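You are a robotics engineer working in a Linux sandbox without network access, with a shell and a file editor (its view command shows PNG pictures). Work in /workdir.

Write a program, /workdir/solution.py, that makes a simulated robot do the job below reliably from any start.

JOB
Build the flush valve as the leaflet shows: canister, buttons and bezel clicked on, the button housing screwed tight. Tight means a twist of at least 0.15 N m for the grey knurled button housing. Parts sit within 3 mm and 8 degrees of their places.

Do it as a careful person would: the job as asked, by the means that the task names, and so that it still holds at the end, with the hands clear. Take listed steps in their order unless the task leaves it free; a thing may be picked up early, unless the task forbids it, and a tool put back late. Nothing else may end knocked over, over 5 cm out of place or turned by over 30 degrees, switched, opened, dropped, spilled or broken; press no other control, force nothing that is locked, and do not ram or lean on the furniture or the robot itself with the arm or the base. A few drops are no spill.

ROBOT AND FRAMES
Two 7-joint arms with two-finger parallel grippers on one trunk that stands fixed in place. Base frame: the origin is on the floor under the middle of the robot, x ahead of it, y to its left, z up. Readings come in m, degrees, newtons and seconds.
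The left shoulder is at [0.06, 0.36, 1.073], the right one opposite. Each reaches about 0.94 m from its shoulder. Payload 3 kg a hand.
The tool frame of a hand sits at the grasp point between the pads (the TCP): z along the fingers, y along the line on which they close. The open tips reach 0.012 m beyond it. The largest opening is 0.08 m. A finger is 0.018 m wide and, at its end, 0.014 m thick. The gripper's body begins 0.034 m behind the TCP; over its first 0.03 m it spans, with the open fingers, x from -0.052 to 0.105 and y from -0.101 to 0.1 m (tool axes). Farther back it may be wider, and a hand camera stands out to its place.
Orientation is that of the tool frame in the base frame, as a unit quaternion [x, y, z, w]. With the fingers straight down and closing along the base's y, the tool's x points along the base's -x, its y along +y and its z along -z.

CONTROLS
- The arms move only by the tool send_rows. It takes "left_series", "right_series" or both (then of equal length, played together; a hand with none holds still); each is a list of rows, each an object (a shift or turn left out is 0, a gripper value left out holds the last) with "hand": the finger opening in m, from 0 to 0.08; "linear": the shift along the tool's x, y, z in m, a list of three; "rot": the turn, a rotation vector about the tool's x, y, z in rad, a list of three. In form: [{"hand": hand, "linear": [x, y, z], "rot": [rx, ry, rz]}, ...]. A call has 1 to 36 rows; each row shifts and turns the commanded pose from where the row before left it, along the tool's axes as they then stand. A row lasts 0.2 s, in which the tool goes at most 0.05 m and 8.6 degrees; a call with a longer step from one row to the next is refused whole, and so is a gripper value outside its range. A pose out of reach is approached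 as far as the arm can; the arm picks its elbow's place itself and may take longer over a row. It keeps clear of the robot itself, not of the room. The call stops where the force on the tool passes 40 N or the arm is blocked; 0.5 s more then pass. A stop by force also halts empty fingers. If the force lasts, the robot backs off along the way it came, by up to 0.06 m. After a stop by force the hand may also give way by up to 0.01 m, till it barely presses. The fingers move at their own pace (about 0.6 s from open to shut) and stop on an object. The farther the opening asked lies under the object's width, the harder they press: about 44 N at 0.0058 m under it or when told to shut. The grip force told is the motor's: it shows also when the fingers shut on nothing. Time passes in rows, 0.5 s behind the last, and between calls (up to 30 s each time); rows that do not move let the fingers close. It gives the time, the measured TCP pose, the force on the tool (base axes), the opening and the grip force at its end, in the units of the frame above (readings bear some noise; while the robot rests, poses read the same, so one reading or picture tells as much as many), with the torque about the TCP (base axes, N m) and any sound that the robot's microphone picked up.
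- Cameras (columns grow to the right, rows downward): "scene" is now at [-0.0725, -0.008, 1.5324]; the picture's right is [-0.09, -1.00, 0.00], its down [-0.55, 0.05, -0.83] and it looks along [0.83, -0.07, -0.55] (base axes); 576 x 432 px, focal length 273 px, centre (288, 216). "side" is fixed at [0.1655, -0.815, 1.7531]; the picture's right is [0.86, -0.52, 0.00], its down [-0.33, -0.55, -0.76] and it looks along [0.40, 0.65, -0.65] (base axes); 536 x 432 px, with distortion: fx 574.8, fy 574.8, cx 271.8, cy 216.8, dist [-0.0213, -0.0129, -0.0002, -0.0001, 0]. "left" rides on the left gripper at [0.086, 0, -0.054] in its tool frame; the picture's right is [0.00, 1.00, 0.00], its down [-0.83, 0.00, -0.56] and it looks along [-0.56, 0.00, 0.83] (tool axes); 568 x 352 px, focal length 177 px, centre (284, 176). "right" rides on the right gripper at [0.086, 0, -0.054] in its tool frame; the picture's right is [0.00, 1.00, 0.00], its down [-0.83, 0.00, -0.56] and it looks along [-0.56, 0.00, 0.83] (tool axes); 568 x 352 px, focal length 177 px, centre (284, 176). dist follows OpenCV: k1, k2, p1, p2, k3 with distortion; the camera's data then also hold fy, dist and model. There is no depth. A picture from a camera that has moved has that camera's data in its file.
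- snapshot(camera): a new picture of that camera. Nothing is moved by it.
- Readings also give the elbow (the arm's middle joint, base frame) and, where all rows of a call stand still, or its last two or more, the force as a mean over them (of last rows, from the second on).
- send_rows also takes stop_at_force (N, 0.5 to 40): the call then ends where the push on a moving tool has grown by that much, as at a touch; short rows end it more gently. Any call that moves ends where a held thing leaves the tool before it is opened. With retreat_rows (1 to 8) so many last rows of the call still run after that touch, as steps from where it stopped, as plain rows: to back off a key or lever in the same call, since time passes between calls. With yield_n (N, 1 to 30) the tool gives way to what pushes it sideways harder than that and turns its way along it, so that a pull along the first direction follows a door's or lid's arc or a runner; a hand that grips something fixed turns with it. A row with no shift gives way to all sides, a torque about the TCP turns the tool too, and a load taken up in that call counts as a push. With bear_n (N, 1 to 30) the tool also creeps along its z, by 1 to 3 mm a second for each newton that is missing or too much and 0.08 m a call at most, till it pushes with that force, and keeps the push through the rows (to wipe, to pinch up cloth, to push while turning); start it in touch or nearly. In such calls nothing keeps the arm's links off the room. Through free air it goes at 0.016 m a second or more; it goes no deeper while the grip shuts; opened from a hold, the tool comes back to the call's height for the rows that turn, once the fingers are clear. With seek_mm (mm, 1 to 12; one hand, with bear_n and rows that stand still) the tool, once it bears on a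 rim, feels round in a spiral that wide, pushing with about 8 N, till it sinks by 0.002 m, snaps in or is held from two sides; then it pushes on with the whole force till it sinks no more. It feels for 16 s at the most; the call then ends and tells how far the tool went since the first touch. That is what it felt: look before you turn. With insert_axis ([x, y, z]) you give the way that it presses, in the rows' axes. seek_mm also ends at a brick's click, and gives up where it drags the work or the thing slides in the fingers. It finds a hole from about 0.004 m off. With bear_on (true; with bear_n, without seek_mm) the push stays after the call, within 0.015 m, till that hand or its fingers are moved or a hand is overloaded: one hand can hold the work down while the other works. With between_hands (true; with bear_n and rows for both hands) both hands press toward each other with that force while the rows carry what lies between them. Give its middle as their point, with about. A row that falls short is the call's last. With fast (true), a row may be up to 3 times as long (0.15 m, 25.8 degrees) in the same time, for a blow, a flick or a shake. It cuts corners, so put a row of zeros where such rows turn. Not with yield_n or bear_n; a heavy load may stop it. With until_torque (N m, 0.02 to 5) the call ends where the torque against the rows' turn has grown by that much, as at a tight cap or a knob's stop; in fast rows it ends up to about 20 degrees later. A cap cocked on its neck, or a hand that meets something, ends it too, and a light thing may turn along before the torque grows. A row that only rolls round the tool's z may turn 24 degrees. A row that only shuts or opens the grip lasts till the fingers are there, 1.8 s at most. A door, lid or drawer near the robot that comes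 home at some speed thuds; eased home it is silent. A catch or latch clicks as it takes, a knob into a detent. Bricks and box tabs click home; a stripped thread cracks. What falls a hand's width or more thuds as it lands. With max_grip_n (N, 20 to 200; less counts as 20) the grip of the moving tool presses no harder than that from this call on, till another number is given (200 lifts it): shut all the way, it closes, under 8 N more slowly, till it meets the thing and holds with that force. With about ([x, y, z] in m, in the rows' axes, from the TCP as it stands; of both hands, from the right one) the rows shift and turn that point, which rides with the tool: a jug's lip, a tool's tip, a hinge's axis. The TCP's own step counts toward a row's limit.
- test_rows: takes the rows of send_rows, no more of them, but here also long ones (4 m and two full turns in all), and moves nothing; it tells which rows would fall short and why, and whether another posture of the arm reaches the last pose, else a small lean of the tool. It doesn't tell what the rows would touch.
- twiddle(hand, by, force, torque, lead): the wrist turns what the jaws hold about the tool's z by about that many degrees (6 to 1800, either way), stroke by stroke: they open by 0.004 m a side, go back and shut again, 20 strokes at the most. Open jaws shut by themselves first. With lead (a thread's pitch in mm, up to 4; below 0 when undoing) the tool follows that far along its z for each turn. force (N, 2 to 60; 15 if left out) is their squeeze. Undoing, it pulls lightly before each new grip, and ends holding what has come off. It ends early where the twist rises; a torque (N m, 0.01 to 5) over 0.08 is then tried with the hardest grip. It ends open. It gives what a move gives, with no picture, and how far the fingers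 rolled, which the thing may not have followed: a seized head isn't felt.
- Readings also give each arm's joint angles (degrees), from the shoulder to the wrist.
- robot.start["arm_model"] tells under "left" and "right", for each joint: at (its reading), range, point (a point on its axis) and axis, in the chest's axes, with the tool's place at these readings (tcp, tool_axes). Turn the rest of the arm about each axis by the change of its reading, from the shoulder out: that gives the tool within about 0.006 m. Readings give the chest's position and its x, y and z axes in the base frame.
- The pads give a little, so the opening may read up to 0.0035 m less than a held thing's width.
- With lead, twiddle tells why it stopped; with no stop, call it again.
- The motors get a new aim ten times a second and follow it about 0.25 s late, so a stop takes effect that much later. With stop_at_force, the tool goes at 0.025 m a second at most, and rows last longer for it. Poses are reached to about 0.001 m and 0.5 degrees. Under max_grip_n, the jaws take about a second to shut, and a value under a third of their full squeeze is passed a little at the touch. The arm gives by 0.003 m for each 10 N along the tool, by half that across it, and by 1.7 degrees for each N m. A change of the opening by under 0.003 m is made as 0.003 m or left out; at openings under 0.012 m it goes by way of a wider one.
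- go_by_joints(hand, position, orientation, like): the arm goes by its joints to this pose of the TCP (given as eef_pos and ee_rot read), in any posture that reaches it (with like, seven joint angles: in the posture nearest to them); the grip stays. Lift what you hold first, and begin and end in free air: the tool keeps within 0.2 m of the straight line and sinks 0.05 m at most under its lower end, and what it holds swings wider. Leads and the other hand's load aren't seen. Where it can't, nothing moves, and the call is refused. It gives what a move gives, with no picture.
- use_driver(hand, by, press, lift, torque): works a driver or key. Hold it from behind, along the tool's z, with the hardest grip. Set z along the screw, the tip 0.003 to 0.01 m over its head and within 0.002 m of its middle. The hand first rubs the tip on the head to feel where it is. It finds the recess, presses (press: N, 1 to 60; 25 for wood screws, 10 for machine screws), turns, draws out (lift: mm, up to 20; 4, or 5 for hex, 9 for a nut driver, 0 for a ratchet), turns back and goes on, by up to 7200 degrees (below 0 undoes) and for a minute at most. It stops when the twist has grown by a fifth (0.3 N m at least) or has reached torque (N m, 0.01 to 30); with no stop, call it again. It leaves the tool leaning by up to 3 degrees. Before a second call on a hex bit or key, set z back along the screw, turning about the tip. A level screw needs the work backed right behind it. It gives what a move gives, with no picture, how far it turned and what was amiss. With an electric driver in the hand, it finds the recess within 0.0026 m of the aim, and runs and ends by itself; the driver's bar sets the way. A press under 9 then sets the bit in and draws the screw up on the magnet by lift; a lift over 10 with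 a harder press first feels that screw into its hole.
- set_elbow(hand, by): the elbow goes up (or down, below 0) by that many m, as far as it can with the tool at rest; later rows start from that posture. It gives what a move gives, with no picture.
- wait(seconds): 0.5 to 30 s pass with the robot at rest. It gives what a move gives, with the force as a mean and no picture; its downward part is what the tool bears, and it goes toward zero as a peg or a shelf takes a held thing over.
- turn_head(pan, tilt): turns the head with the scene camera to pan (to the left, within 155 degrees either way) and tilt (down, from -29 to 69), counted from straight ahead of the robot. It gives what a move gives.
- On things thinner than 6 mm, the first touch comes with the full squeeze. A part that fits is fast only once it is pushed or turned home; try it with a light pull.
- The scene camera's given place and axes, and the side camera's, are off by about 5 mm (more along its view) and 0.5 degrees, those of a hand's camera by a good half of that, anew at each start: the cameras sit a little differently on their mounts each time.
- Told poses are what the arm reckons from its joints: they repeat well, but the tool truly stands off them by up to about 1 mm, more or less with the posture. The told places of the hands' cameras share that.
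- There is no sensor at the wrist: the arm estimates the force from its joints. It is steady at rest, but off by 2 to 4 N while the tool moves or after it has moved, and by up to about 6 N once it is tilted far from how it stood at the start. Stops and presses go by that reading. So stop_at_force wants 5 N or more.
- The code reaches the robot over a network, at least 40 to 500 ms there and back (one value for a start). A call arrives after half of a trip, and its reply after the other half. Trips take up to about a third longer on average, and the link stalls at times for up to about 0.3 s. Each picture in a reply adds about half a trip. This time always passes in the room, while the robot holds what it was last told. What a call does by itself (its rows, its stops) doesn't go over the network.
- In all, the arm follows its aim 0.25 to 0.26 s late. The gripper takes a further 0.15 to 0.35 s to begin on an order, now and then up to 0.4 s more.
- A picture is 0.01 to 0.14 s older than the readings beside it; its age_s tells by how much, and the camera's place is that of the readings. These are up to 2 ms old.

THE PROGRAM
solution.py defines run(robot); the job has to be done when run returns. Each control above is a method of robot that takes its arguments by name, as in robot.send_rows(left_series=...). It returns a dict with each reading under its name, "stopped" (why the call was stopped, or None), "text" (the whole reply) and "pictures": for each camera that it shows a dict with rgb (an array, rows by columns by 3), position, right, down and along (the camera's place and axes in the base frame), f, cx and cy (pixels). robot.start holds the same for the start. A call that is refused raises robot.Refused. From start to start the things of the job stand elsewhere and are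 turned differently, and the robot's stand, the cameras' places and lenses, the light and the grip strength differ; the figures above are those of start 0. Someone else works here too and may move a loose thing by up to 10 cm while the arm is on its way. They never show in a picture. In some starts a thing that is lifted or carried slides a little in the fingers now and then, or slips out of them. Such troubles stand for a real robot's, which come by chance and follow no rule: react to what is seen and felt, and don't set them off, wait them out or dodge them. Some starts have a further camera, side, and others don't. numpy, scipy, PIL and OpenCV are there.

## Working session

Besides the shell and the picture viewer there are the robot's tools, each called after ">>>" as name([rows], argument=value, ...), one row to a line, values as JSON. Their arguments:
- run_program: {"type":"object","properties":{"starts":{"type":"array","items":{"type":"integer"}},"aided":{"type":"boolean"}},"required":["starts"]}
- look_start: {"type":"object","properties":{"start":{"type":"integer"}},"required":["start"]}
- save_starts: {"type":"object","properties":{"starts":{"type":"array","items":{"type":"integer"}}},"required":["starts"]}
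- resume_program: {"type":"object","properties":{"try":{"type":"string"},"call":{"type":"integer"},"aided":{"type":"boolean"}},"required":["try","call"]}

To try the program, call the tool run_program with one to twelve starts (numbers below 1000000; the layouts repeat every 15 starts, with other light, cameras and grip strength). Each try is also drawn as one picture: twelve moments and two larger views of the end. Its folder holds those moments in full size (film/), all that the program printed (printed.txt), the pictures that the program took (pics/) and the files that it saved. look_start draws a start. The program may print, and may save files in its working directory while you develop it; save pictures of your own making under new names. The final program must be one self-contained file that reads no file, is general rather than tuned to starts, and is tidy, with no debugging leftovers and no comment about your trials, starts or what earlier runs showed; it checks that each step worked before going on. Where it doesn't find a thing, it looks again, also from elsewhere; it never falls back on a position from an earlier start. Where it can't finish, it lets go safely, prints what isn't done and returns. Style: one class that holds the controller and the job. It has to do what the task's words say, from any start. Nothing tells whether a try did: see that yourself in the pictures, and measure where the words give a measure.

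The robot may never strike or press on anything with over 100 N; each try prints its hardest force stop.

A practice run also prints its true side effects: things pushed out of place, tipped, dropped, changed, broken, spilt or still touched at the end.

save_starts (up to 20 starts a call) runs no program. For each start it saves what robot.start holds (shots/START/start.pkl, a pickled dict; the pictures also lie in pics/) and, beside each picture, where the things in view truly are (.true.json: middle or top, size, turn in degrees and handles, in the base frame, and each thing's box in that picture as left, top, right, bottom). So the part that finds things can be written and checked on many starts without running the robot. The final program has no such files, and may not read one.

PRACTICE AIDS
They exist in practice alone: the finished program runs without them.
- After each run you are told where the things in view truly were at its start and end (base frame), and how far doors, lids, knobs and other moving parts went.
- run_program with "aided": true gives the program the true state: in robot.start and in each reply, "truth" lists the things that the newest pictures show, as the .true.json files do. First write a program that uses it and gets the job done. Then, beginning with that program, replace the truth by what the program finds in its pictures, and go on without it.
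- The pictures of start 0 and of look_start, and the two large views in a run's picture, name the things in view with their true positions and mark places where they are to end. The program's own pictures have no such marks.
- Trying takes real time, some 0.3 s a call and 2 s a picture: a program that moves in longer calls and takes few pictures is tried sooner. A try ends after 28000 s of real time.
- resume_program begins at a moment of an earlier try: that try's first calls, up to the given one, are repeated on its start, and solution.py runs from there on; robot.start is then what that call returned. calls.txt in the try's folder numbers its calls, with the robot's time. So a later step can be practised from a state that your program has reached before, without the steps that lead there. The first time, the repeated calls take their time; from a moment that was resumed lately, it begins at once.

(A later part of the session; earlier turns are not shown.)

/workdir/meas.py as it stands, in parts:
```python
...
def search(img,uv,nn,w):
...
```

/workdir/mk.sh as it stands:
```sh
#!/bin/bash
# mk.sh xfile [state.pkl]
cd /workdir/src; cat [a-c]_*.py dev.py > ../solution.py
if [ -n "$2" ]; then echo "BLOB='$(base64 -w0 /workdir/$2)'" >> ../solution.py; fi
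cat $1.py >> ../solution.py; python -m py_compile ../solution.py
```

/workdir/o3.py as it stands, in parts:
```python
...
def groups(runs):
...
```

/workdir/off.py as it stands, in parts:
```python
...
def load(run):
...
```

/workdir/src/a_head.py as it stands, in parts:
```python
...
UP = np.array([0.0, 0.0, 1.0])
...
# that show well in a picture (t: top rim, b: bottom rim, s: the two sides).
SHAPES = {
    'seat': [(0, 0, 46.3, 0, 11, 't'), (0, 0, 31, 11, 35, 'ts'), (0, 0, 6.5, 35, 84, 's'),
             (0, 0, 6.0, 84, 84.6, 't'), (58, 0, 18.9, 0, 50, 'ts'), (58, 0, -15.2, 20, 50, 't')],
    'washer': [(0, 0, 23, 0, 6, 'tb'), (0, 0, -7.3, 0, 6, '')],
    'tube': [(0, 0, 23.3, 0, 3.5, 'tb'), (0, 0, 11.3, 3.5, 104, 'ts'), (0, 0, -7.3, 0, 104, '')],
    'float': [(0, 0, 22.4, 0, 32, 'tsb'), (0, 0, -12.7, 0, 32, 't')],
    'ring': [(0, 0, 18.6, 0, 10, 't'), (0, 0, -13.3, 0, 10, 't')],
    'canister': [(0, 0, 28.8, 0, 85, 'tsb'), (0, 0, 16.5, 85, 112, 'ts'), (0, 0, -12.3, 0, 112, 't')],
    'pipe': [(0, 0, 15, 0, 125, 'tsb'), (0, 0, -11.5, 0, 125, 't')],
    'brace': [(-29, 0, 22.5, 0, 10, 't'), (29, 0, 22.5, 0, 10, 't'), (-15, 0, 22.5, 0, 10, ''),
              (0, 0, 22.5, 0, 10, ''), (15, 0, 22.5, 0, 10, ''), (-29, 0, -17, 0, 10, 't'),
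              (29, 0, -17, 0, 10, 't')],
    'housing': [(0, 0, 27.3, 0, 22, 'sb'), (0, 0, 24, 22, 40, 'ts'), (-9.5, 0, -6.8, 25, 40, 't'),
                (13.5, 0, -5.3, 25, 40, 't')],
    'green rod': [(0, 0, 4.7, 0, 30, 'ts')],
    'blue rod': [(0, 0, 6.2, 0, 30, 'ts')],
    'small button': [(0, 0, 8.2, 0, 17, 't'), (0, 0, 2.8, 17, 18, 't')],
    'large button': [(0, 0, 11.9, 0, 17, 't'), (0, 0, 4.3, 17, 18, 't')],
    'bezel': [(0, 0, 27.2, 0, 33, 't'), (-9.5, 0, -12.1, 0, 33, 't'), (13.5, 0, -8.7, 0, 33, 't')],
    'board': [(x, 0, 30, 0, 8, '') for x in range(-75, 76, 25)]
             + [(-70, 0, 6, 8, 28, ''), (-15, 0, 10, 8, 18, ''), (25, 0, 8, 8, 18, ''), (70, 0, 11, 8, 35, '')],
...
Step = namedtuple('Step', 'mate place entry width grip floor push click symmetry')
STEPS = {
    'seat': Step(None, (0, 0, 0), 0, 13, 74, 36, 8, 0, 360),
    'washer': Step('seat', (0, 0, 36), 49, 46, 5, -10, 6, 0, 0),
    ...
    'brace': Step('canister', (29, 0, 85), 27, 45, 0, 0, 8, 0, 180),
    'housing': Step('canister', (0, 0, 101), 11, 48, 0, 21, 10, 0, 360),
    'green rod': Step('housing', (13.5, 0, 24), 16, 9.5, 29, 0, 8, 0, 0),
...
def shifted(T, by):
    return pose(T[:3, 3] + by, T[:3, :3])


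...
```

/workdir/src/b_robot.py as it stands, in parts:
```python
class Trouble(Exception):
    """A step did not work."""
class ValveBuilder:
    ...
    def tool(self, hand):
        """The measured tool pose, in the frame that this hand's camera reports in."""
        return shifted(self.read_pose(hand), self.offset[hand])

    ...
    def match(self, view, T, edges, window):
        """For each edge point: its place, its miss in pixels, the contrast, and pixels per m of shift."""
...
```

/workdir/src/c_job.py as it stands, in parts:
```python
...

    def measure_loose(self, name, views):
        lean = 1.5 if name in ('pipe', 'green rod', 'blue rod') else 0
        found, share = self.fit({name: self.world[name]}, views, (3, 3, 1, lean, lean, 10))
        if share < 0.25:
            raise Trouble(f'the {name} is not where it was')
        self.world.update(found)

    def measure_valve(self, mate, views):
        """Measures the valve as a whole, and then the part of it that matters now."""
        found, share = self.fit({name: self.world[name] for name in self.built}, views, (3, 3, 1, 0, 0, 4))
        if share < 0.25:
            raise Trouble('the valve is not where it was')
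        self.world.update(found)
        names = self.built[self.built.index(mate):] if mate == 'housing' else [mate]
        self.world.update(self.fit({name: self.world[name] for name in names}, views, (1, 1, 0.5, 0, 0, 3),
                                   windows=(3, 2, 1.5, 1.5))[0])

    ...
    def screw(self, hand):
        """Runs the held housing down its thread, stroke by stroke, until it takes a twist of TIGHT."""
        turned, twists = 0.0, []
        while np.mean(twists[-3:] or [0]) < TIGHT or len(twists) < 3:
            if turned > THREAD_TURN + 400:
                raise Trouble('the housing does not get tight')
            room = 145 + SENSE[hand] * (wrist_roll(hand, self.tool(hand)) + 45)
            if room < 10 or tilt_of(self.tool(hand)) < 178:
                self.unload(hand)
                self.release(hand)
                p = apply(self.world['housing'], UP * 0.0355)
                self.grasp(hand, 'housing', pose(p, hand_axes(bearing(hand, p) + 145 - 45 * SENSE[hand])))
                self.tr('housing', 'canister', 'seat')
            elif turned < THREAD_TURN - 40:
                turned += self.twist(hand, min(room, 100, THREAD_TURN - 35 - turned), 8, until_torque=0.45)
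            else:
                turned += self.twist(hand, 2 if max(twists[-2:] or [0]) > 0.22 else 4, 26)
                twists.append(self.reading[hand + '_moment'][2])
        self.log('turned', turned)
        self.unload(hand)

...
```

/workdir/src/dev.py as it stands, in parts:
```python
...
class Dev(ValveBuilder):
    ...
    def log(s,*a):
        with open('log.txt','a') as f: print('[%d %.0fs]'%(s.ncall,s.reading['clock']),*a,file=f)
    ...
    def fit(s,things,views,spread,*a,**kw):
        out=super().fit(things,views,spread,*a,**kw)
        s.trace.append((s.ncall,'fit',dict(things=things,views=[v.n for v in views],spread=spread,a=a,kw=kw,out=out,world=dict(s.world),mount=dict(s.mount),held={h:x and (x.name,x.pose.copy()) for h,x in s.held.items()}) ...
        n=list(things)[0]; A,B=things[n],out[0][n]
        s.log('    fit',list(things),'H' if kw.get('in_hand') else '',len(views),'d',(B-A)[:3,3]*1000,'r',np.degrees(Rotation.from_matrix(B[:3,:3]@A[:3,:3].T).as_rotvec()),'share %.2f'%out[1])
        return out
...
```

View /tmp/b.png

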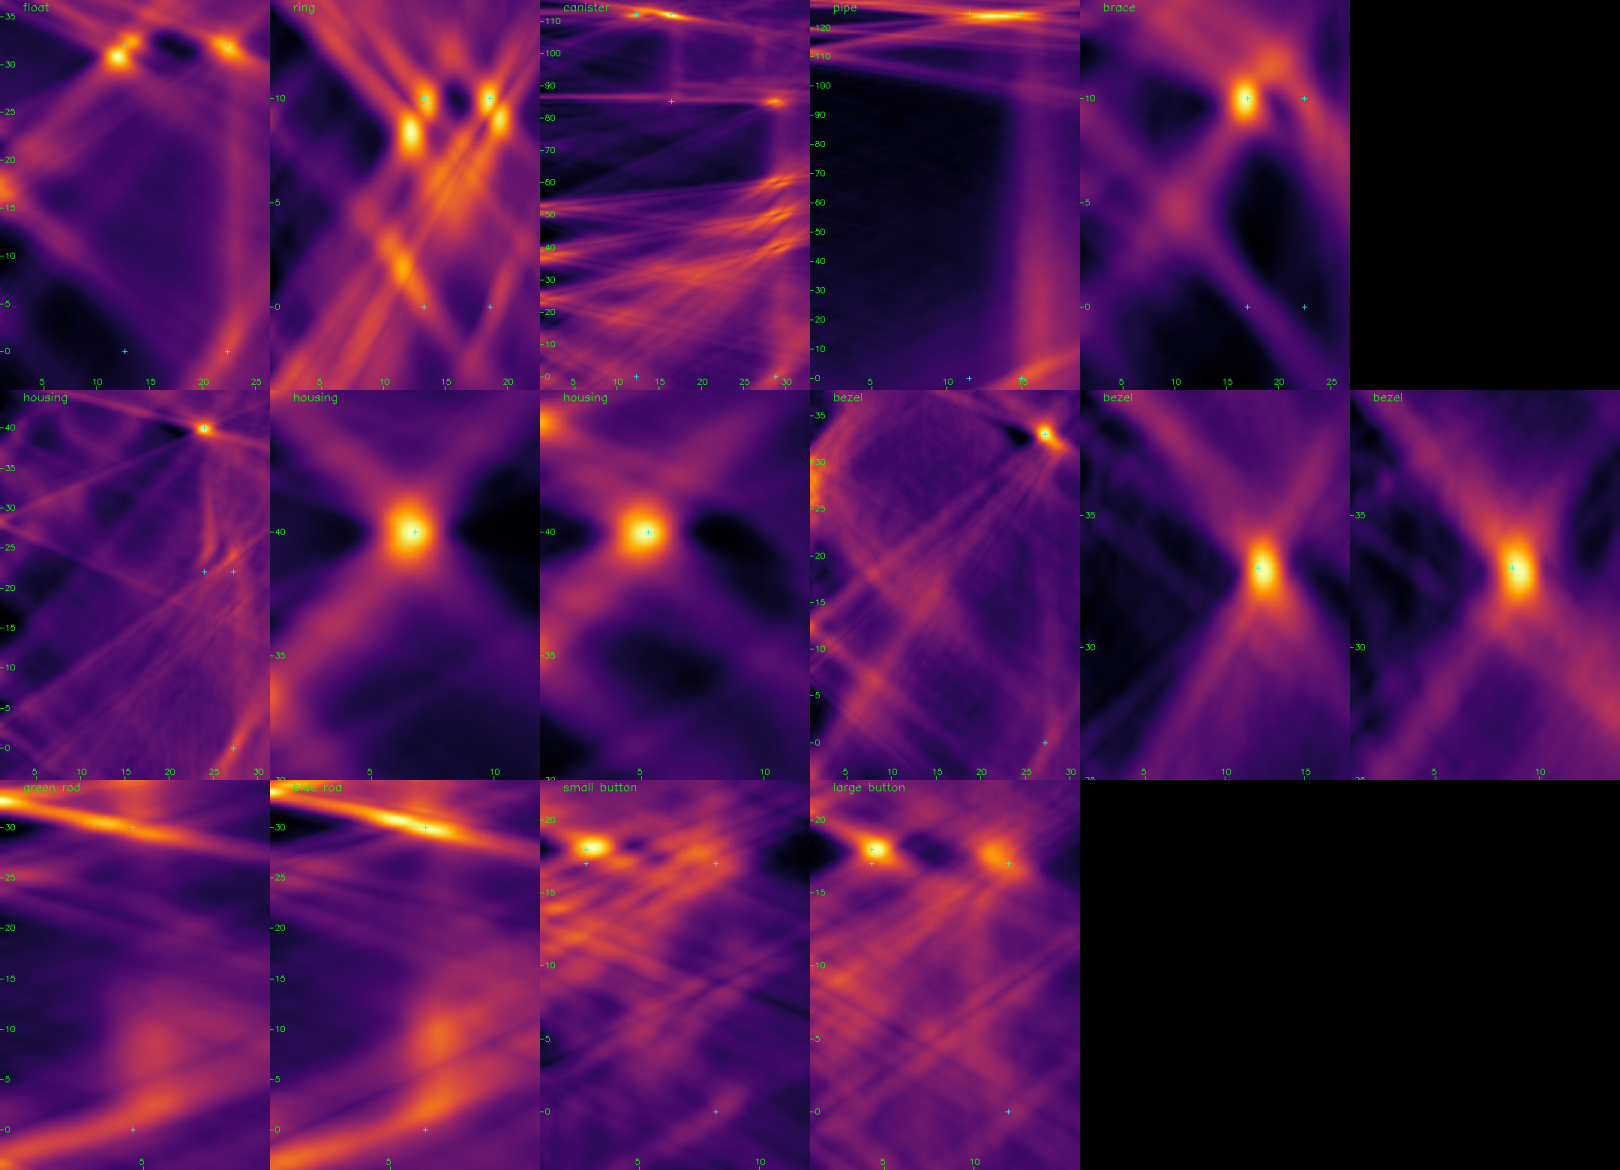

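```bash
cd /workdir && python - <<'E'
s=open('src/a_head.py').read()
i=s.index("SHAPES = {"); j=s.index("    'board'")
s=s[:i]+'''SHAPES = {
    'seat': [(0, 0, 46.3, 0, 11.5, 't'), (0, 0, 31.2, 11, 35.3, 'ts'), (0, 0, 7.9, 35, 83, 'ts'),
             (0, 0, 6.1, 83, 84.8, 't'), (58, 0, 19, 0, 50.7, 'ts'), (58, 0, -15.6, 20, 50.7, 't')],
    'washer': [(0, 0, 23, 0, 6, 'tb'), (0, 0, -9, 0, 6, 't')],
    'tube': [(0, 0, 23.3, 0, 3.5, 'tb'), (0, 0, 11.3, 3.5, 104, 'ts'), (0, 0, -9, 0, 104, '')],
    'float': [(0, 0, 22.5, 0, 31.5, 'tsb'), (0, 0, -12.4, 0, 31.5, 't')],
    'ring': [(0, 0, 18.8, 0, 9.5, 't'), (0, 0, -12.8, 0, 9.5, 't')],
    'canister': [(0, 0, 28.8, 0, 85, 'tsb'), (0, 0, 16.5, 85, 111.5, 'ts'), (0, 0, -12.3, 0, 111.5, 't')],
    'pipe': [(0, 0, 15, 0, 125, 'tsb'), (0, 0, -11.5, 0, 125, 't')],
    'brace': [(-29, 0, 22.6, 0, 10, 't'), (29, 0, 22.6, 0, 10, 't'), (-15, 0, 22.5, 0, 10, ''),
              (0, 0, 22.5, 0, 10, ''), (15, 0, 22.5, 0, 10, ''), (-29, 0, -16.9, 0, 10, 't'),
              (29, 0, -16.9, 0, 10, 't')],
    'housing': [(0, 0, 27.4, 0, 24, 'sb'), (0, 0, 24, 24, 40, 'ts'), (-9.5, 0, -6.8, 25, 40, 't'),
                (13.5, 0, -5.3, 25, 40, 't')],
    'green rod': [(0, 0, 4.7, 0, 30, 'ts')],
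    'blue rod': [(0, 0, 6.2, 0, 30, 'ts')],
    'small button': [(0, 0, 8.0, 0, 17.3, 't'), (0, 0, 3, 17, 18, 't')],
    'large button': [(0, 0, 11.4, 0, 17.3, 't'), (0, 0, 4.5, 17, 18, 't')],
    'bezel': [(0, 0, 27.2, 0, 33, 't'), (-9.5, 0, -12.3, 0, 33, 't'), (13.5, 0, -9, 0, 33, 't')],
'''+s[j:]
s=s.replace("Step(None, (0, 0, 0), 0, 13, 74,","Step(None, (0, 0, 0), 0, 16, 74,").replace("11, 48, 0, 21, 10","11, 48, 0, 23, 10")
open('src/a_head.py','w').write(s)
s=open('src/c_job.py').read()
i=s.index("    def measure_loose"); j=s.index("        names = self.built[self.built.index(mate):]")
s=s[:i]+'''    def measure(self, names, views, spread):
        """Measures things that stand as one. Their known height trues up the camera's mount."""
        found, share = self.fit({name: self.world[name] for name in names}, views, spread)
        if share < 0.25:
            raise Trouble(f'the {names[0]} is not where it was')
        sink = UP * (self.world[names[0]] - found[names[0]])[2, 3]
        self.world.update({name: shifted(T, sink) for name, T in found.items()})
        self.mount[views[0].hand] = shifted(self.mount[views[0].hand], sink @ views[0].tool[:3, :3])

    def measure_loose(self, name, views):
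        lean = 1.5 if name in ('pipe', 'green rod', 'blue rod') else 0
        self.measure([name], views, (3, 3, 1, lean, lean, 10))

    def measure_valve(self, mate, views):
        """Measures the valve as a whole, and then the part of it that matters now."""
        self.measure(self.built, views, (3, 3, 1, 0, 0, 4))
'''+s[j:]
s=s.replace("""        self.world.update(self.fit({name: self.world[name] for name in names}, views, (1, 1, 0.5, 0, 0, 3),
                                   windows=(3, 2, 1.5, 1.5))[0])""","""        if names != self.built:
            self.world.update(self.fit({name: self.world[name] for name in names}, views, (1, 1, 0.5, 0, 0, 3),
                                       windows=(3, 2, 1.5, 1.5))[0])""")
s=s.replace("UP * 0.0355)","UP * 0.0375)")
open('src/c_job.py','w').write(s)
E
./mk.sh x4; cat > sm.py <<'E'
"""short summary of a run's log"""
import sys,re,glob
for d in sorted(glob.glob('runs/'+sys.argv[1]+'*')):
    print('##',d); out=''
    for l in open(d+'/log.txt'):
        l=l.rstrip(); m=re.match(r'\[(\d+) (\d+)s\] +(.*)',l)
        if not m:
            if 'Trouble:' in l or 'Error' in l: out+='\n !!'+l[-120:]
            continue
        n,t,r=m.groups()
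        if r.startswith('====='): out+='\n%s/%ss %s'%(n,t,r[6:].replace('pitch ','p').replace('rolls ','').replace('drop ','d'))
        elif r.startswith('entry'): out+=' '+('X' if 'True' in r else 'o')
        elif r.startswith('down'): out+=' v%s'%re.search(r'([-\d.]+) *\]',r).group(1)
        elif r.startswith('click'): out+=' click%s'%r.split()[1]
        elif r.startswith('grip'): out+=' g%.1f'%float(r.split()[1])
        elif r.startswith('turned'): out+=' '+r[:12]
        elif r.startswith('fit'): out+=' '+('h' if ' H ' in r else '')+r[-3:]
        elif r.startswith('note'): out+=' <'+r[5:]+'>'
        elif 'heard' in r: out+=' '+re.search(r"'heard': '(.*?)'",r).group(1).upper()
    print(out[1:])
E
python sm.py 016_start107
```

```text
## runs/016_start107
28/54s washer right p20 -20 -10 d9 .76 g45.9 .41 .41 h.57 X X X o v9.94 .71
59/102s tube left p5 0 0 d0 .52 g22.6 .65 .65 h.66 o v-1.65 .53
87/142s float left p0 0 0 d43 .68 g43.8 .60 .50 h.33 o v43.06 .74
112/179s ring left p0 -10 0 d22 .74 g36.6 .66 .47 h.70 o v21.74 .66
136/213s canister left p45 0 0 d0 .49 g31.7 .57 .74 h.86 o v2.56 SNAP click28.0 .33
161/252s pipe right p10 0 -70 d0 .52 g29.1 .49 .44 h.67 o v1.86 .58
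188/292s brace left p0 -63 -53 d0 .89 g44.2 .52 .64 h.72 o v1.12 .39
215/331s housing left p0 -50 -13 d0 .79 g53.0
 !!<run_path>.Trouble: the fingers did not shut on the housing
```

>>> run_program(starts=[105,111,114,118], aided=true)

```text
start 105: the program ran to its end; ended at 676 s after 440 calls; force stops 0; side effects: flushv bezel is still touched; picture: runs/017_start105/film.png
truly, at the start (base frame, m): valve seat middle [0.748, 0.018, 0.782], turned -122.0 degrees; red seal washer middle [0.796, -0.209, 0.761], turned -96.0 degrees; black piston tube middle [0.863, 0.108, 0.792], turned -74.0 degrees; yellow float middle [0.704, 0.176, 0.756], turned -95.0 degrees; steel weight ring middle [0.631, 0.098, 0.745], turned -100.0 degrees; white overflow pipe middle [0.781, -0.349, 0.81], turned -96.0 degrees; orange pipe brace middle [0.713, 0.311, 0.745], turned -80.0 degrees; blue push rod middle [0.79, -0.264, 0.763], turned -96.0 degrees; green push rod middle [0.786, -0.304, 0.763], turned -96.0 degrees; blue valve canister middle [0.808, 0.308, 0.796], turned -116.0 degrees; grey knurled button housing middle [0.593, 0.28, 0.76], turned -95.0 degrees; large flush button middle [0.647, -0.113, 0.749], turned -114.0 degrees; small flush button middle [0.713, -0.237, 0.749], turned -81.0 degrees; chrome button bezel middle [0.575, -0.167, 0.756], turned -99.0 degrees; valve parts board middle [0.789, -0.279, 0.755], turned -96.0 degrees
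truly, at the end (base frame, m): valve seat middle [0.721, -0.007, 0.782], turned -128.0 degrees; red seal washer middle [0.731, 0.005, 0.779], turned -95.0 degrees; black piston tube middle [0.731, 0.005, 0.834], turned -91.0 degrees; yellow float middle [0.731, 0.004, 0.802], turned -113.0 degrees; steel weight ring middle [0.73, 0.004, 0.823], turned -106.0 degrees; white overflow pipe middle [0.693, -0.038, 0.825], turned -40.0 degrees; orange pipe brace middle [0.71, -0.015, 0.867], turned 44.0 degrees; blue push rod middle [0.737, 0.012, 0.911], turned -75.0 degrees; green push rod middle [0.724, -0.006, 0.911], turned -71.0 degrees; blue valve canister middle [0.731, 0.005, 0.833], turned -162.0 degrees; grey knurled button housing middle [0.731, 0.004, 0.892], turned -127.0 degrees; large flush button middle [0.737, 0.012, 0.926], turned -132.0 degrees; small flush button middle [0.724, -0.006, 0.927], turned -74.0 degrees; chrome button bezel middle [0.731, 0.004, 0.913], turned -128.0 degrees; valve parts board middle [0.788, -0.279, 0.755], turned -96.0 degrees; leaflet middle [1.068, 0.04, 0.873], turned -107.0 degrees
; b.checkpoint(name)
    ~~~~~^^^^^^
  File "solution.py", line 740, in add
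    self.click(hand, name, step.click, heard)
    ~~~~~~~~~~^^^^^^^^^^^^^^^^^^^^^^^^^^^^^^^
  File "solution.py", line 681, in click
    raise Trouble(f'the {name} did not click')
<run_path>.Trouble: the bezel did not click

start 111: the program ran to its end; ended at 699 s after 428 calls; force stops 0; side effects: none; picture: runs/017_start111/film.png
truly, at the start (base frame, m): valve seat middle [0.777, 0.001, 0.782], turned -110.0 degrees; red seal washer middle [0.848, -0.248, 0.761], turned -111.0 degrees; black piston tube middle [0.861, 0.143, 0.792], turned -81.0 degrees; yellow float middle [0.703, 0.192, 0.756], turned -88.0 degrees; steel weight ring middle [0.578, 0.107, 0.745], turned -74.0 degrees; white overflow pipe middle [0.798, -0.379, 0.81], turned -111.0 degrees; orange pipe brace middle [0.788, 0.297, 0.745], turned -90.0 degrees; blue push rod middle [0.828, -0.3, 0.763], turned -111.0 degrees; green push rod middle [0.814, -0.337, 0.763], turned -111.0 degrees; blue valve canister middle [0.872, 0.253, 0.796], turned -99.0 degrees; grey knurled button housing middle [0.636, 0.256, 0.76], turned -90.0 degrees; large flush button middle [0.734, -0.11, 0.749], turned -93.0 degrees; small flush button middle [0.718, -0.217, 0.749], turned -91.0 degrees; chrome button bezel middle [0.6, -0.133, 0.756], turned -107.0 degrees; valve parts board middle [0.823, -0.314, 0.755], turned -111.0 degrees
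truly, at the end (base frame, m): valve seat middle [0.744, 0.015, 0.782], turned -114.0 degrees; red seal washer middle [0.75, 0.028, 0.779], turned -93.0 degrees; black piston tube middle [0.75, 0.029, 0.834], turned -127.0 degrees; yellow float middle [0.75, 0.028, 0.802], turned -114.0 degrees; steel weight ring middle [0.75, 0.028, 0.823], turned -79.0 degrees; white overflow pipe middle [0.724, -0.023, 0.825], turned -54.0 degrees; orange pipe brace middle [0.734, 0.004, 0.866], turned -121.0 degrees; blue push rod middle [0.753, 0.037, 0.91], turned -85.0 degrees; green push rod middle [0.743, 0.016, 0.91], turned -84.0 degrees; blue valve canister middle [0.749, 0.028, 0.832], turned -137.0 degrees; grey knurled button housing middle [0.749, 0.028, 0.891], turned -114.0 degrees; large flush button middle [0.753, 0.037, 0.925], turned -144.0 degrees; small flush button middle [0.743, 0.016, 0.925], turned -54.0 degrees; chrome button bezel middle [0.749, 0.028, 0.912], turned -116.0 degrees; valve parts board middle [0.823, -0.314, 0.755], turned -111.0 degrees
done 698.5 ['snap', 'pop', 'snap', 'pop', 'snap', 'snap', 'snap', 'snap']

start 114: the program ran to its end; ended at 568 s after 352 calls; force stops 0; side effects: none; picture: runs/017_start114/film.png
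truly, at the start (base frame, m): valve seat middle [0.757, -0.013, 0.782], turned -127.0 degrees; red seal washer middle [0.84, -0.189, 0.761], turned -57.0 degrees; black piston tube middle [0.84, 0.133, 0.792], turned -67.0 degrees; yellow float middle [0.75, 0.149, 0.756], turned -76.0 degrees; steel weight ring middle [0.654, 0.12, 0.745], turned -124.0 degrees; white overflow pipe middle [0.915, -0.307, 0.81], turned -57.0 degrees; orange pipe brace middle [0.688, 0.266, 0.745], turned -55.0 degrees; blue push rod middle [0.869, -0.235, 0.763], turned -57.0 degrees; green push rod middle [0.891, -0.269, 0.763], turned -57.0 degrees; blue valve canister middle [0.813, 0.276, 0.796], turned -104.0 degrees; grey knurled button housing middle [0.571, 0.259, 0.76], turned -79.0 degrees; large flush button middle [0.627, -0.104, 0.749], turned -65.0 degrees; small flush button middle [0.724, -0.154, 0.749], turned -85.0 degrees; chrome button bezel middle [0.633, -0.206, 0.756], turned -111.0 degrees
truly, at the end (base frame, m): valve seat middle [0.72, -0.011, 0.782], turned -136.0 degrees; red seal washer middle [0.73, 0.0, 0.779], turned -40.0 degrees; black piston tube middle [0.73, 0.0, 0.834], turned -77.0 degrees; yellow float middle [0.73, 0.0, 0.802], turned -137.0 degrees; steel weight ring middle [0.73, -0.001, 0.823], turned -140.0 degrees; white overflow pipe middle [0.687, -0.038, 0.825], turned -16.0 degrees; orange pipe brace middle [0.706, -0.017, 0.866], turned 37.0 degrees; blue push rod middle [0.869, -0.235, 0.763], turned -48.0 degrees; green push rod middle [0.72, -0.011, 0.91], turned -33.0 degrees; blue valve canister middle [0.729, -0.001, 0.832], turned -147.0 degrees; grey knurled button housing middle [0.729, -0.001, 0.891], turned -131.0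 degrees; large flush button middle [0.627, -0.104, 0.749], turned -65.0 degrees; small flush button middle [0.724, -0.154, 0.749], turned -85.0 degrees; chrome button bezel middle [0.633, -0.206, 0.756], turned -111.0 degrees; valve parts board middle [0.877, -0.248, 0.755], turned -57.0 degrees; valve carton middle [1.12, -0.49, 0.805], turned -99.0 degrees
~~^^^^^^^^^^^^^^^^^^^^^^^^^^^^^^^^^^^^^^^^^^^^^^^^^^^^^^^^
  File "solution.py", line 311, in go
    raise Trouble(f'the {hand} arm stopped: {stopped}')
<run_path>.Trouble: the right arm stopped: stopped in row 4 (right hand): the held thing left the tool; the commanded pose is now the measured one

start 118: the program ran to its end; ended at 652 s after 417 calls; force stops 0; side effects: none; picture: runs/017_start118/film.png
truly, at the start (base frame, m): valve seat middle [0.722, 0.007, 0.782], turned -61.0 degrees; red seal washer middle [0.783, -0.207, 0.761], turned -62.0 degrees; black piston tube middle [0.807, 0.218, 0.792], turned -91.0 degrees; yellow float middle [0.74, 0.163, 0.756], turned -81.0 degrees; steel weight ring middle [0.594, 0.104, 0.745], turned -124.0 degrees; white overflow pipe middle [0.848, -0.331, 0.81], turned -62.0 degrees; orange pipe brace middle [0.71, 0.298, 0.745], turned -94.0 degrees; blue push rod middle [0.808, -0.256, 0.763], turned -62.0 degrees; green push rod middle [0.827, -0.292, 0.763], turned -62.0 degrees; blue valve canister middle [0.815, 0.297, 0.796], turned -106.0 degrees; grey knurled button housing middle [0.64, 0.238, 0.76], turned -94.0 degrees; large flush button middle [0.692, -0.134, 0.749], turned -72.0 degrees; small flush button middle [0.781, -0.131, 0.749], turned -83.0 degrees; chrome button bezel middle [0.635, -0.267, 0.756],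 turned -117.0 degrees
truly, at the end (base frame, m): valve seat middle [0.724, 0.008, 0.782], turned -66.0 degrees; red seal washer middle [0.718, 0.022, 0.779], turned -9.0 degrees; black piston tube middle [0.718, 0.021, 0.834], turned 157.0 degrees; yellow float middle [0.718, 0.021, 0.802], turned -36.0 degrees; steel weight ring middle [0.719, 0.021, 0.823], turned -101.0 degrees; white overflow pipe middle [0.738, -0.033, 0.825], turned 54.0 degrees; orange pipe brace middle [0.726, -0.008, 0.866], turned -75.0 degrees; blue push rod middle [0.714, 0.029, 0.91], turned 0.0 degrees; green push rod middle [0.724, 0.008, 0.91], turned -29.0 degrees; blue valve canister middle [0.719, 0.02, 0.832], turned -148.0 degrees; grey knurled button housing middle [0.719, 0.02, 0.891], turned -63.0 degrees; large flush button middle [0.714, 0.029, 0.925], turned -11.0 degrees; small flush button middle [0.724, 0.008, 0.925], turned -72.0 degrees; chrome button bezel middle [0.719, 0.02, 0.912], turned -65.0 degrees; valve parts board middle [0.815, -0.269, 0.755], turned -62.0 degrees
done 652.4 ['snap', 'pop', 'snap', 'pop', 'snap', 'snap', 'snap', 'snap']
```

```bash
cd /workdir; python sm.py 017; for s in 105 111; do echo; sed -n '/===== housing/,/checkpoint housing/p' runs/017_start$s/log.txt | grep -E "twist|heard|truth|grip|down" | cut -c1-190; done
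```

```text
## runs/017_start105
28/53s seat left [-30. -25.   0.] .88 g15.4
44/76s washer right p0 -10 0 d12 .74 g45.3 .68 h.75 o v12.88 .86
70/116s tube left p25 0 0 d0 .88 g22.5 .84 .88 h.83 o v-0.26 .87
99/159s float left p0 0 0 d43 .76 g43.7 .81 .83 h.70 o v43.4 .82
123/193s ring left p0 0 0 d22 .71 g35.7 .83 .72 h.67 o v21.45 .80
148/229s canister left p0 0 0 d0 .88 g32.4 .83 .83 h.85 o v1.59 SNAP click28.0 .88
176/273s pipe right p0 0 -30 d0 .86 g29.0 .62 .69 h.76 o v-0.95 .86
203/312s brace left p0 -76 90 d0 .96 g44.2 .77 .82 h.85 o v0.65 .52
228/351s housing left p0 20 43 d0 .93 g47.4 .74 .84 h.88 o v0.65 POP SNAP .63 .90 g47.4 POP SNAP .69 .89 g46.9 turned 753.6 .94
305/481s green rod right p0 0 0 d1 .79 g9.0 .41 .81 h.81 X X o v0.48 .82
338/529s blue rod right p5 0 0 d2 .83 g12.0 .44 .71 h.48 o v1.32 .89
364/564s small button right p0 -20 -10 d0 .88 g15.4 .43 .77 h.82 o SNAP v0.53 .81
389/597s large button left p0 90 60 d0 .92 g22.5 .46 .71 h.89 o SNAP v0.18 .93
415/636s bezel left p0 40 -7 d0 .95 g54.5 .55 .86 h.82 o v0.39 SNAP, POP click18.0 click25.0 click32.0
 !!<run_path>.Trouble: the bezel did not click
## runs/017_start111
28/58s seat left [-35.  10.   0.] .31 g15.3
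44/82s washer right p15 0 0 d9 .86 g45.6 .62 h.72 o v10.22 .79
69/123s tube left p25 30 0 d0 .72 g22.4 .77 .82 h.81 o v-0.16 .65
95/162s float left p0 10 0 d43 .74 g44.2 .75 .70 h.69 o v44.01 .80
119/200s ring left p0 0 0 d22 .49 g37.1 .77 .66 h.55 o v22.33 .87
142/235s canister left p20 0 0 d0 .72 g32.6 .76 .61 h.76 o v1.91 SNAP click28.0 .61
171/283s pipe right p0 0 -40 d0 .86 g28.6 .73 .78 h.85 o v0. .82
196/321s brace left p0 -84 -81 d0 .74 g44.2 .56 .64 h.41 o v0.14 .48
222/362s housing left p0 30 55 d0 .90 g47.3 .41 .66 h.83 o v0.81 POP SNAP .48 .71 g47.3 POP SNAP .37 .39 g47.3 turned 753.9 .51
296/494s green rod right p5 0 0 d2 .78 g8.8 .33 .76 h.48 o v1.77 .89
324/537s blue rod right p10 0 0 d2 .78 g11.9 .44 .78 h.79 o v2.6 .89
352/579s small button right p5 0 -20 d0 .92 g15.6 .47 .82 h.91 o v1.2 SNAP click14.0 .85
378/618s large button right p15 -80 -20 d0 .79 g22.4 .42 .68 h.70 o SNAP v0.17 .86
401/652s bezel left p5 0 -25 d0 .91 g54.4 .57 .70 h.78 o v0.36 SNAP click18.0 .85
## runs/017_start114
28/56s seat right [-40.   0.   0.] .60 g15.4
43/78s washer right p15 10 0 d9 .28 g45.7 .66 h.76 X o v9.12 .84
71/119s tube left p15 -10 0 d0 .82 g21.8 .82 .85 h.74 o v-0.3 .75
96/156s float left p0 40 0 d43 .75 g43.9 .80 .72 h.74 o v43.72 .76
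120/193s ring left p0 0 0 d22 .64 g36.1 .73 .63 h.65 o v21.12 .71
145/231s canister left p5 0 0 d0 .83 g32.4 .77 .68 h.76 o v2.25 SNAP click28.0 .82
174/278s pipe right p30 0 -20 d0 .52 g29.2 .49 .50 h.91 X X o v-0.18 .54
210/335s brace left p0 -47 84 d0 .96 g44.2 .73 .73 h.82 o v0.77 .58
236/375s housing left p0 40 41 d0 .89 g47.4 .70 .83 h.86 o v0.54 POP SNAP .70 .88 g47.4 POP SNAP .51 .77 g47.3 turned 754.1 POP SNAP .85
314/512s green rod right p25 0 0 d4 .80 g8.9 .39 .87 h.84 o v3.75 .58
338/547s blue rod right p20 0 0 d3 .85 g11.8
 !!ght arm stopped: stopped in row 4 (right hand): the held thing left the tool; the commanded pose is now the measured one
## runs/017_start118
28/56s washer right p0 10 -30 d12 .79 g45.2 .76 h.77 o v12. .81
50/88s tube left p0 90 0 d0 .66 g22.4 .76 .76 h.71 o v-0.38 .71
76/128s float left p0 -60 0 d43 .73 g43.2 .67 .64 h.58 o v42.91 .73
104/172s ring left p0 -30 0 d22 .43 g36.0 .67 .56 h.62 o v21.05 .51
128/207s canister left p0 0 0 d0 .68 g32.0 .61 .66 h.76 o v1.59 SNAP click28.0 .76
153/247s pipe right p5 0 -90 d0 .88 g28.9 .66 .71 h.60 o v-0.27 .83
179/286s brace left p15 -88 -33 d0 .90 g43.9 .52 .67 h.77 o v0.67 .28
205/326s housing left p0 -70 7 d0 .78 g47.3 .57 .69 h.87 o v0.72 POP SNAP .62 .73 g47.3 POP SNAP .60 .74 g47.3 turned 751.8 .67
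282/456s green rod right p5 10 0 d2 .91 g8.8 .38 .50 h.67 o v2.18 .77
307/492s blue rod right p0 0 -40 d1 .88 g11.6 .39 .69 h.85 X X X o v1.25 .69
338/537s small button right p0 -70 -70 d0 .78 g15.6 .42 .70 h.93 o v0.34 SNAP click14.0 .77
366/575s large button right p0 -20 -70 d0 .77 g22.1 .44 .66 h.90 o SNAP v0.19 .56
391/611s bezel right p0 30 -1 d0 .95 g54.1 .48 .74 h.86 o v0.98 SNAP click18.0 .78

[238 363s] grip 47.4 37.4 [1.1, -1.5, -1.5]
[249 377s] down False [ 0.4  -0.53  0.65] 0.17 [-1.1, -0.2, 3.7] 47.4
[250 381s] twist 100 [726.5    3.72 913.8 ] roll -56 [-1.5, -0.4, 6.4] [0.06, 0.24, -0.15]
[251 385s]   >>  {'heard': 'pop'}
[251 385s] twist 100 [726.4    4.02 912.7 ] roll -156 [0.6, -2.1, 7.3] [0.28, -0.06, 0.08]
[252 388s] twist 34 [726.8    4.02 912.5 ] roll -190 [0.9, -1.1, 7.8] [-0.1, 0.02, -0.09]
[254 390s]   >>  {'heard': 'snap'}
[268 413s] grip 47.4 37.1 [-0.1, -1.5, -1.8]
[268 413s] truth housing [726.   6. 875.] yaw 35.0 tilt 0.00; canister [726.   6. 776.] yaw -142.0 tilt 0.00; seat [725.95   4.72 740.  ] yaw -122.0 tilt 0.00;
[269 418s] twist 100 [727.96   4.53 911.9 ] roll -0 [-3.8, 0.5, 9.0] [0.19, 0.06, -0.23]
[270 424s]   >>  {'heard': 'pop'}
[270 424s] twist 100 [728.76   3.43 910.8 ] roll -100 [1.7, -0.3, 8.2] [0.15, 0.25, -0.03]
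[271 427s] twist 90 [727.36   2.93 910.2 ] roll -190 [1.4, -1.5, 8.4] [0.37, 0.02, -0.27]
[273 430s]   >>  {'heard': 'snap'}
[287 453s] grip 46.9 36.5 [1.9, -1.7, -1.5]
[287 453s] truth housing [726.   4. 873.] yaw 105.0 tilt 0.00; canister [726.   4. 776.] yaw -150.0 tilt 0.00; seat [726.95   4.72 740.  ] yaw -122.0 tilt 0.00;
[288 456s] twist 100 [726.41   3.69 909.14] roll -1 [-1.8, -3.0, 7.4] [0.23, 0.15, -0.06]
[289 460s] twist 92 [727.21   3.79 908.14] roll -93 [-2.5, -1.8, 7.3] [0.42, 0.44, -0.02]
[290 461s] twist 4 [727.91   3.69 908.04] roll -97 [-7.5, 1.7, 24.9] [0.43, 0.27, -0.11]
[291 463s] twist 4 [727.91   3.79 907.94] roll -101 [-6.4, 1.6, 26.5] [0.25, 0.59, -0.13]
[292 464s] twist 4 [728.11   3.69 907.94] roll -105 [-7.0, 1.7, 26.0] [0.41, 0.38, -0.14]
[293 466s] twist 4 [728.21   3.59 907.84] roll -109 [-6.6, 1.8, 26.0] [0.39, 0.39, 0.03]
[294 467s] twist 4 [728.41   3.59 907.84] roll -113 [-7.2, 1.3, 25.7] [0.41, 0.41, 0.1]
[295 468s] twist 4 [728.81   3.49 907.94] roll -117 [-8.1, 1.4, 26.7] [0.46, 0.35, -0.02]
[296 470s] twist 4 [728.91   3.69 907.84] roll -121 [-6.4, 0.2, 25.7] [0.36, 0.55, 0.2]
[297 471s] twist 4 [729.01   3.69 907.74] roll -124 [-6.3, -0.3, 26.4] [0.63, 0.3, 0.15]
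[298 472s] twist 4 [729.61   3.99 907.54] roll -128 [-5.5, 0.4, 25.9] [0.48, 0.21, 0.45]
[299 474s] twist 2 [730.41   4.19 907.74] roll -130 [-3.2, 1.7, 25.9] [0.28, 0.13, 0.47]
[300 475s] twist 2 [730.71   4.09 907.74] roll -132 [-2.3, 1.3, 25.9] [0.3, 0.17, 0.66]
[305 481s] truth housing [730.   4. 871.] yaw -127.0 tilt 0.00;

[232 377s] grip 47.300000000000004 36.0 [-0.5, 1.1, -1.3]
[242 390s] down False [-0.27  0.5   0.81] 0.22 [-2.5, 2.0, 3.5] 47.300000000000004
[243 394s]   >>  {'heard': 'pop'}
[243 394s] twist 100 [748.81  26.57 914.5 ] roll -44 [0.7, 0.9, 7.5] [-0.15, 0.27, 0.03]
[244 398s] twist 100 [750.01  26.97 913.4 ] roll -144 [1.7, 0.3, 7.9] [-0.11, 0.2, -0.02]
[245 401s] twist 46 [749.71  26.37 913.  ] roll -190 [-1.2, 0.8, 7.7] [-0.39, 0.19, 0.02]
[247 404s]   >>  {'heard': 'snap'}
[259 425s] grip 47.300000000000004 36.0 [1.5, 1.7, 1.7]
[259 425s] truth housing [748.  29. 875.] yaw 34.0 tilt 0.00; canister [748.  29. 776.] yaw -119.0 tilt 0.00; seat [748.13  29.1  740.  ] yaw -110.0 tilt 0.00;
[260 429s] twist 100 [748.33  27.89 912.42] roll -0 [-0.6, 6.1, 7.0] [-0.34, 0.33, -0.02]
[261 433s]   >>  {'heard': 'pop'}
[261 433s] twist 100 [749.73  26.39 911.52] roll -100 [1.9, -0.2, 8.7] [-0.05, 0.09, 0.04]
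[262 436s] twist 90 [749.03  25.09 910.72] roll -190 [3.2, -0.4, 7.6] [-0.14, 0.15, 0.03]
[264 439s]   >>  {'heard': 'snap'}
[278 464s] grip 47.300000000000004 35.9 [1.0, 1.5, 2.3]
[278 464s] truth housing [747.  28. 873.] yaw 104.0 tilt 0.00; canister [747.  28. 776.] yaw -126.0 tilt 0.00; seat [748.13  29.1  740.  ] yaw -110.0 tilt 0.00;
[279 468s] twist 100 [747.07  26.82 909.  ] roll 2 [-1.5, 3.4, 7.8] [-0.15, 0.14, 0.03]
[280 472s] twist 79 [747.27  27.22 908.3 ] roll -78 [-1.7, 1.1, 9.5] [-0.05, 0.14, 0.06]
[281 473s] twist 4 [747.67  27.12 908.2 ] roll -81 [-6.3, 4.4, 26.1] [0.04, 0.38, -0.02]
[282 474s] twist 4 [747.67  27.12 908.1 ] roll -86 [-6.4, 2.9, 25.2] [0.09, 0.36, 0.02]
[283 476s] twist 4 [747.97  27.12 908.1 ] roll -90 [-5.2, 4.0, 26.2] [0.07, 0.67, 0.04]
[284 477s] twist 4 [748.07  27.12 908.  ] roll -94 [-4.9, 4.3, 25.8] [0.08, 0.5, 0.02]
[285 479s] twist 4 [748.27  27.02 908.  ] roll -97 [-6.4, 3.8, 26.0] [0.03, 0.41, 0.13]
[286 480s] twist 4 [748.37  27.12 908.  ] roll -101 [-7.5, 1.5, 25.8] [0.33, 0.16, 0.16]
[287 482s] twist 4 [748.57  26.92 907.9 ] roll -105 [-5.5, 3.2, 25.0] [0.18, 0.61, 0.32]
[288 483s] twist 2 [748.67  26.92 907.8 ] roll -107 [-3.2, 3.0, 25.0] [0.24, 0.62, 0.24]
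[289 485s] twist 2 [748.77  26.92 907.8 ] roll -109 [-3.6, 3.8, 25.6] [0.16, 0.51, 0.22]
[290 486s] twist 2 [749.17  26.72 907.9 ] roll -111 [-4.3, 3.7, 27.8] [0.1, 0.29, 0.17]
[291 488s] twist 4 [749.37  26.72 907.9 ] roll -115 [-4.0, 3.6, 25.8] [0.08, 0.2, 0.51]
[292 489s] twist 2 [750.17  27.02 907.9 ] roll -117 [-2.9, 4.0, 26.7] [0.05, 0.34, 0.65]
[296 494s] truth housing [749.  28. 871.] yaw -114.0 tilt 0.00;
```

```bash
cd /workdir && python - <<'E'
from off import *
V,tr=load('017_start111')
for n,c,kw,text,_ in tr:
    if c!='fit' and 258<=n<=263:
        print(n,c,kw, re.sub(r'right_.*','',text,flags=re.S)[:700].replace('\n',' | '))
E
grep -A12 '===== blue rod' runs/017_start114/log.txt | cut -c1-200 | head -14; tail -22 runs/017_start105/log.txt | grep '^\[' | cut -c1-200
```

```text
258 send_rows {'left_series': 3} clock: 423.0 | left_eef_pos: [0.7474, 0.0274, 0.9125] | left_ee_rot: [-0.602, 0.799, 0.0, 0.0] | left_contact_force: [-1.1, 0.2, -1.2] | left_mean force: [-0.93, 0.31, -0.63] | left_moment: [-0.23, -0.09, 0.0] | left_gripper_width: 0.0602 | left_grasp_force: 0.1 | left_joint angles: [30.7, 50.0, -7.6, 66.3, 6.4, 64.1, 96.9] | left_elbow: [0.3189, 0.2191, 1.213] | 
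259 send_rows {'left_series': 3} clock: 424.7 | left_eef_pos: [0.7475, 0.0274, 0.9134] | left_ee_rot: [-0.602, 0.799, -0.001, 0.001] | left_contact_force: [1.5, 1.7, 1.7] | left_mean force: [0.71, 1.06, 0.42] | left_moment: [-0.33, 0.09, 0.01] | left_gripper_width: 0.0473 | left_grasp_force: 36.0 | left_joint angles: [30.7, 49.9, -7.6, 66.4, 6.4, 63.9, 97.0] | left_elbow: [0.3189, 0.219, 1.2139] | 
260 send_rows {'left_series': 16, 'bear_n': 8, 'about': [-0.00016908143932697905, -0.0006379597783069595, 0.0], 'until_torque': 0.45} clock: 428.6 | left_eef_pos: [0.7477, 0.0287, 0.9125] | left_ee_rot: [0.224, 0.975, 0.001, 0.0] | left_contact_force: [-0.6, 6.1, 7.0] | left_mean force: [-0.68, 6.1, 7.8] | left_moment: [-0.34, 0.33, -0.02] | left_gripper_width: 0.0473 | left_grasp_force: 35.9 | left_joint angles: [20.1, 50.1, 8.8, 66.3, -7.6, 64.2, 3.2] | left_elbow: [0.3321, 0.247, 1.213] | 
261 send_rows {'left_series': 16, 'bear_n': 8, 'about': [-0.00016908143932697905, -0.0006379597783069595, 0.0], 'until_torque': 0.45} clock: 432.8 | left_eef_pos: [0.7491, 0.0272, 0.9116] | left_ee_rot: [0.891, 0.453, 0.004, 0.003] | left_contact_force: [1.9, -0.2, 8.7] | left_mean force: [1.62, -0.06, 8.44] | left_moment: [-0.05, 0.09, 0.04] | left_gripper_width: 0.0473 | left_grasp_force: 36.0 | left_joint angles: [10.4, 52.6, 24.5, 65.9, -21.5, 65.2, -91.0] | left_elbow: [0.3451, 0.2731, 1.2051] | 
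262 send_rows {'left_series': 15, 'bear_n': 8, 'about': [-0.00016908143932697905, -0.0006379597783069595, 0.0], 'until_torque': 0.45} clock: 436.5 | left_eef_pos: [0.7484, 0.0259, 0.9108] | left_ee_rot: [0.951, -0.308, 0.002, 0.002] | left_contact_force: [3.2, -0.4, 7.6] | left_mean force: [3.08, -0.36, 7.53] | left_moment: [-0.14, 0.15, 0.03] | left_gripper_width: 0.0473 | left_grasp_force: 35.6 | left_joint angles: [3.5, 56.5, 37.3, 64.7, -32.8, 68.4, -176.4] | left_elbow: [0.3561, 0.292, 1.1918] | 
263 send_rows {'left_series': 3} clock: 437.8 | left_eef_pos: [0.7479, 0.0267, 0.9108] | left_ee_rot: [0.951, -0.309, -0.001, 0.0] | left_contact_force: [0.2, 0.1, 2.4] | left_mean force: [1.25, 0.96, 1.98] | left_moment: [-0.24, 0.08, -0.01] | left_gripper_width: 0.0473 | left_grasp_force: 35.9 | left_joint angles: [3.6, 56.6, 37.2, 64.5, -32.8, 68.9, -176.6] | left_elbow: [0.356, 0.291, 1.192] | 
[338 547s] ===== blue rod right pitch 20 rolls 0 0 drop 3
[344 555s]     fit ['blue rod']  3 d [ 0.32  0.86 -0.73] r [ 0.34 -0.52 -0.01] share 0.85
[347 559s]    settle [ 0.   -0.85 -0.31]
[348 561s]    settle [ 0.1  -0.45 -0.41]
[349 563s]    settle [0.   0.75 0.19]
[350 565s]    settle [-0.2   0.45 -0.01]
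[351 566s] grip 11.799999999999999 35.2 [0.3, 2.0, 0.6]
[352 568s]   >> stopped in row 4 (right hand): the held thing left the tool; the comma 
[352 568s] Traceback (most recent call last):
  File "solution.py", line 838, in run
    b.add(name); b.checkpoint(name)
    ~~~~~^^^^^^
  File "solution.py", line 736, in add
[433 659s]     fit ['bezel'] H 3 d [0.26 0.3  0.39] r [-0.24  0.28  0.21] share 0.82
[434 661s]    settle [-0.04 -0.48 -0.1 ]
[435 663s]    settle [-0.2 -0.3  0.4]
[436 666s] entry False [-0.08 -0.37 31.2 ] 0.09 [-0.2, 0.0, -0.3] 54.5
[437 669s] down False [0.13 0.05 0.39] 0.29 [-1.1, 1.0, 7.1] 54.5
[438 671s]   >> stopped in row 8 (left hand): the force on the tool changed by as much {'heard': 'snap, pop'}
[438 671s] click 18.0 [ 1.43 -0.45  0.69] 0.29 [-0.3, 0.9, 3.3] 54.5
[439 673s]   >> stopped in row 8 (left hand): the force on the tool changed by as much 
[439 673s] click 25.0 [ 1.52 -0.78 -0.71] 0.52 [0.7, -0.5, 1.0] 54.5
[440 676s]   >> stopped in row 13 (left hand): the force on the tool changed by as muc 
[440 676s] click 32.0 [ 1.98 -0.34  0.09] 0.99 [0.9, 0.0, 3.5] 54.5
[440 676s] Traceback (most recent call last):
```

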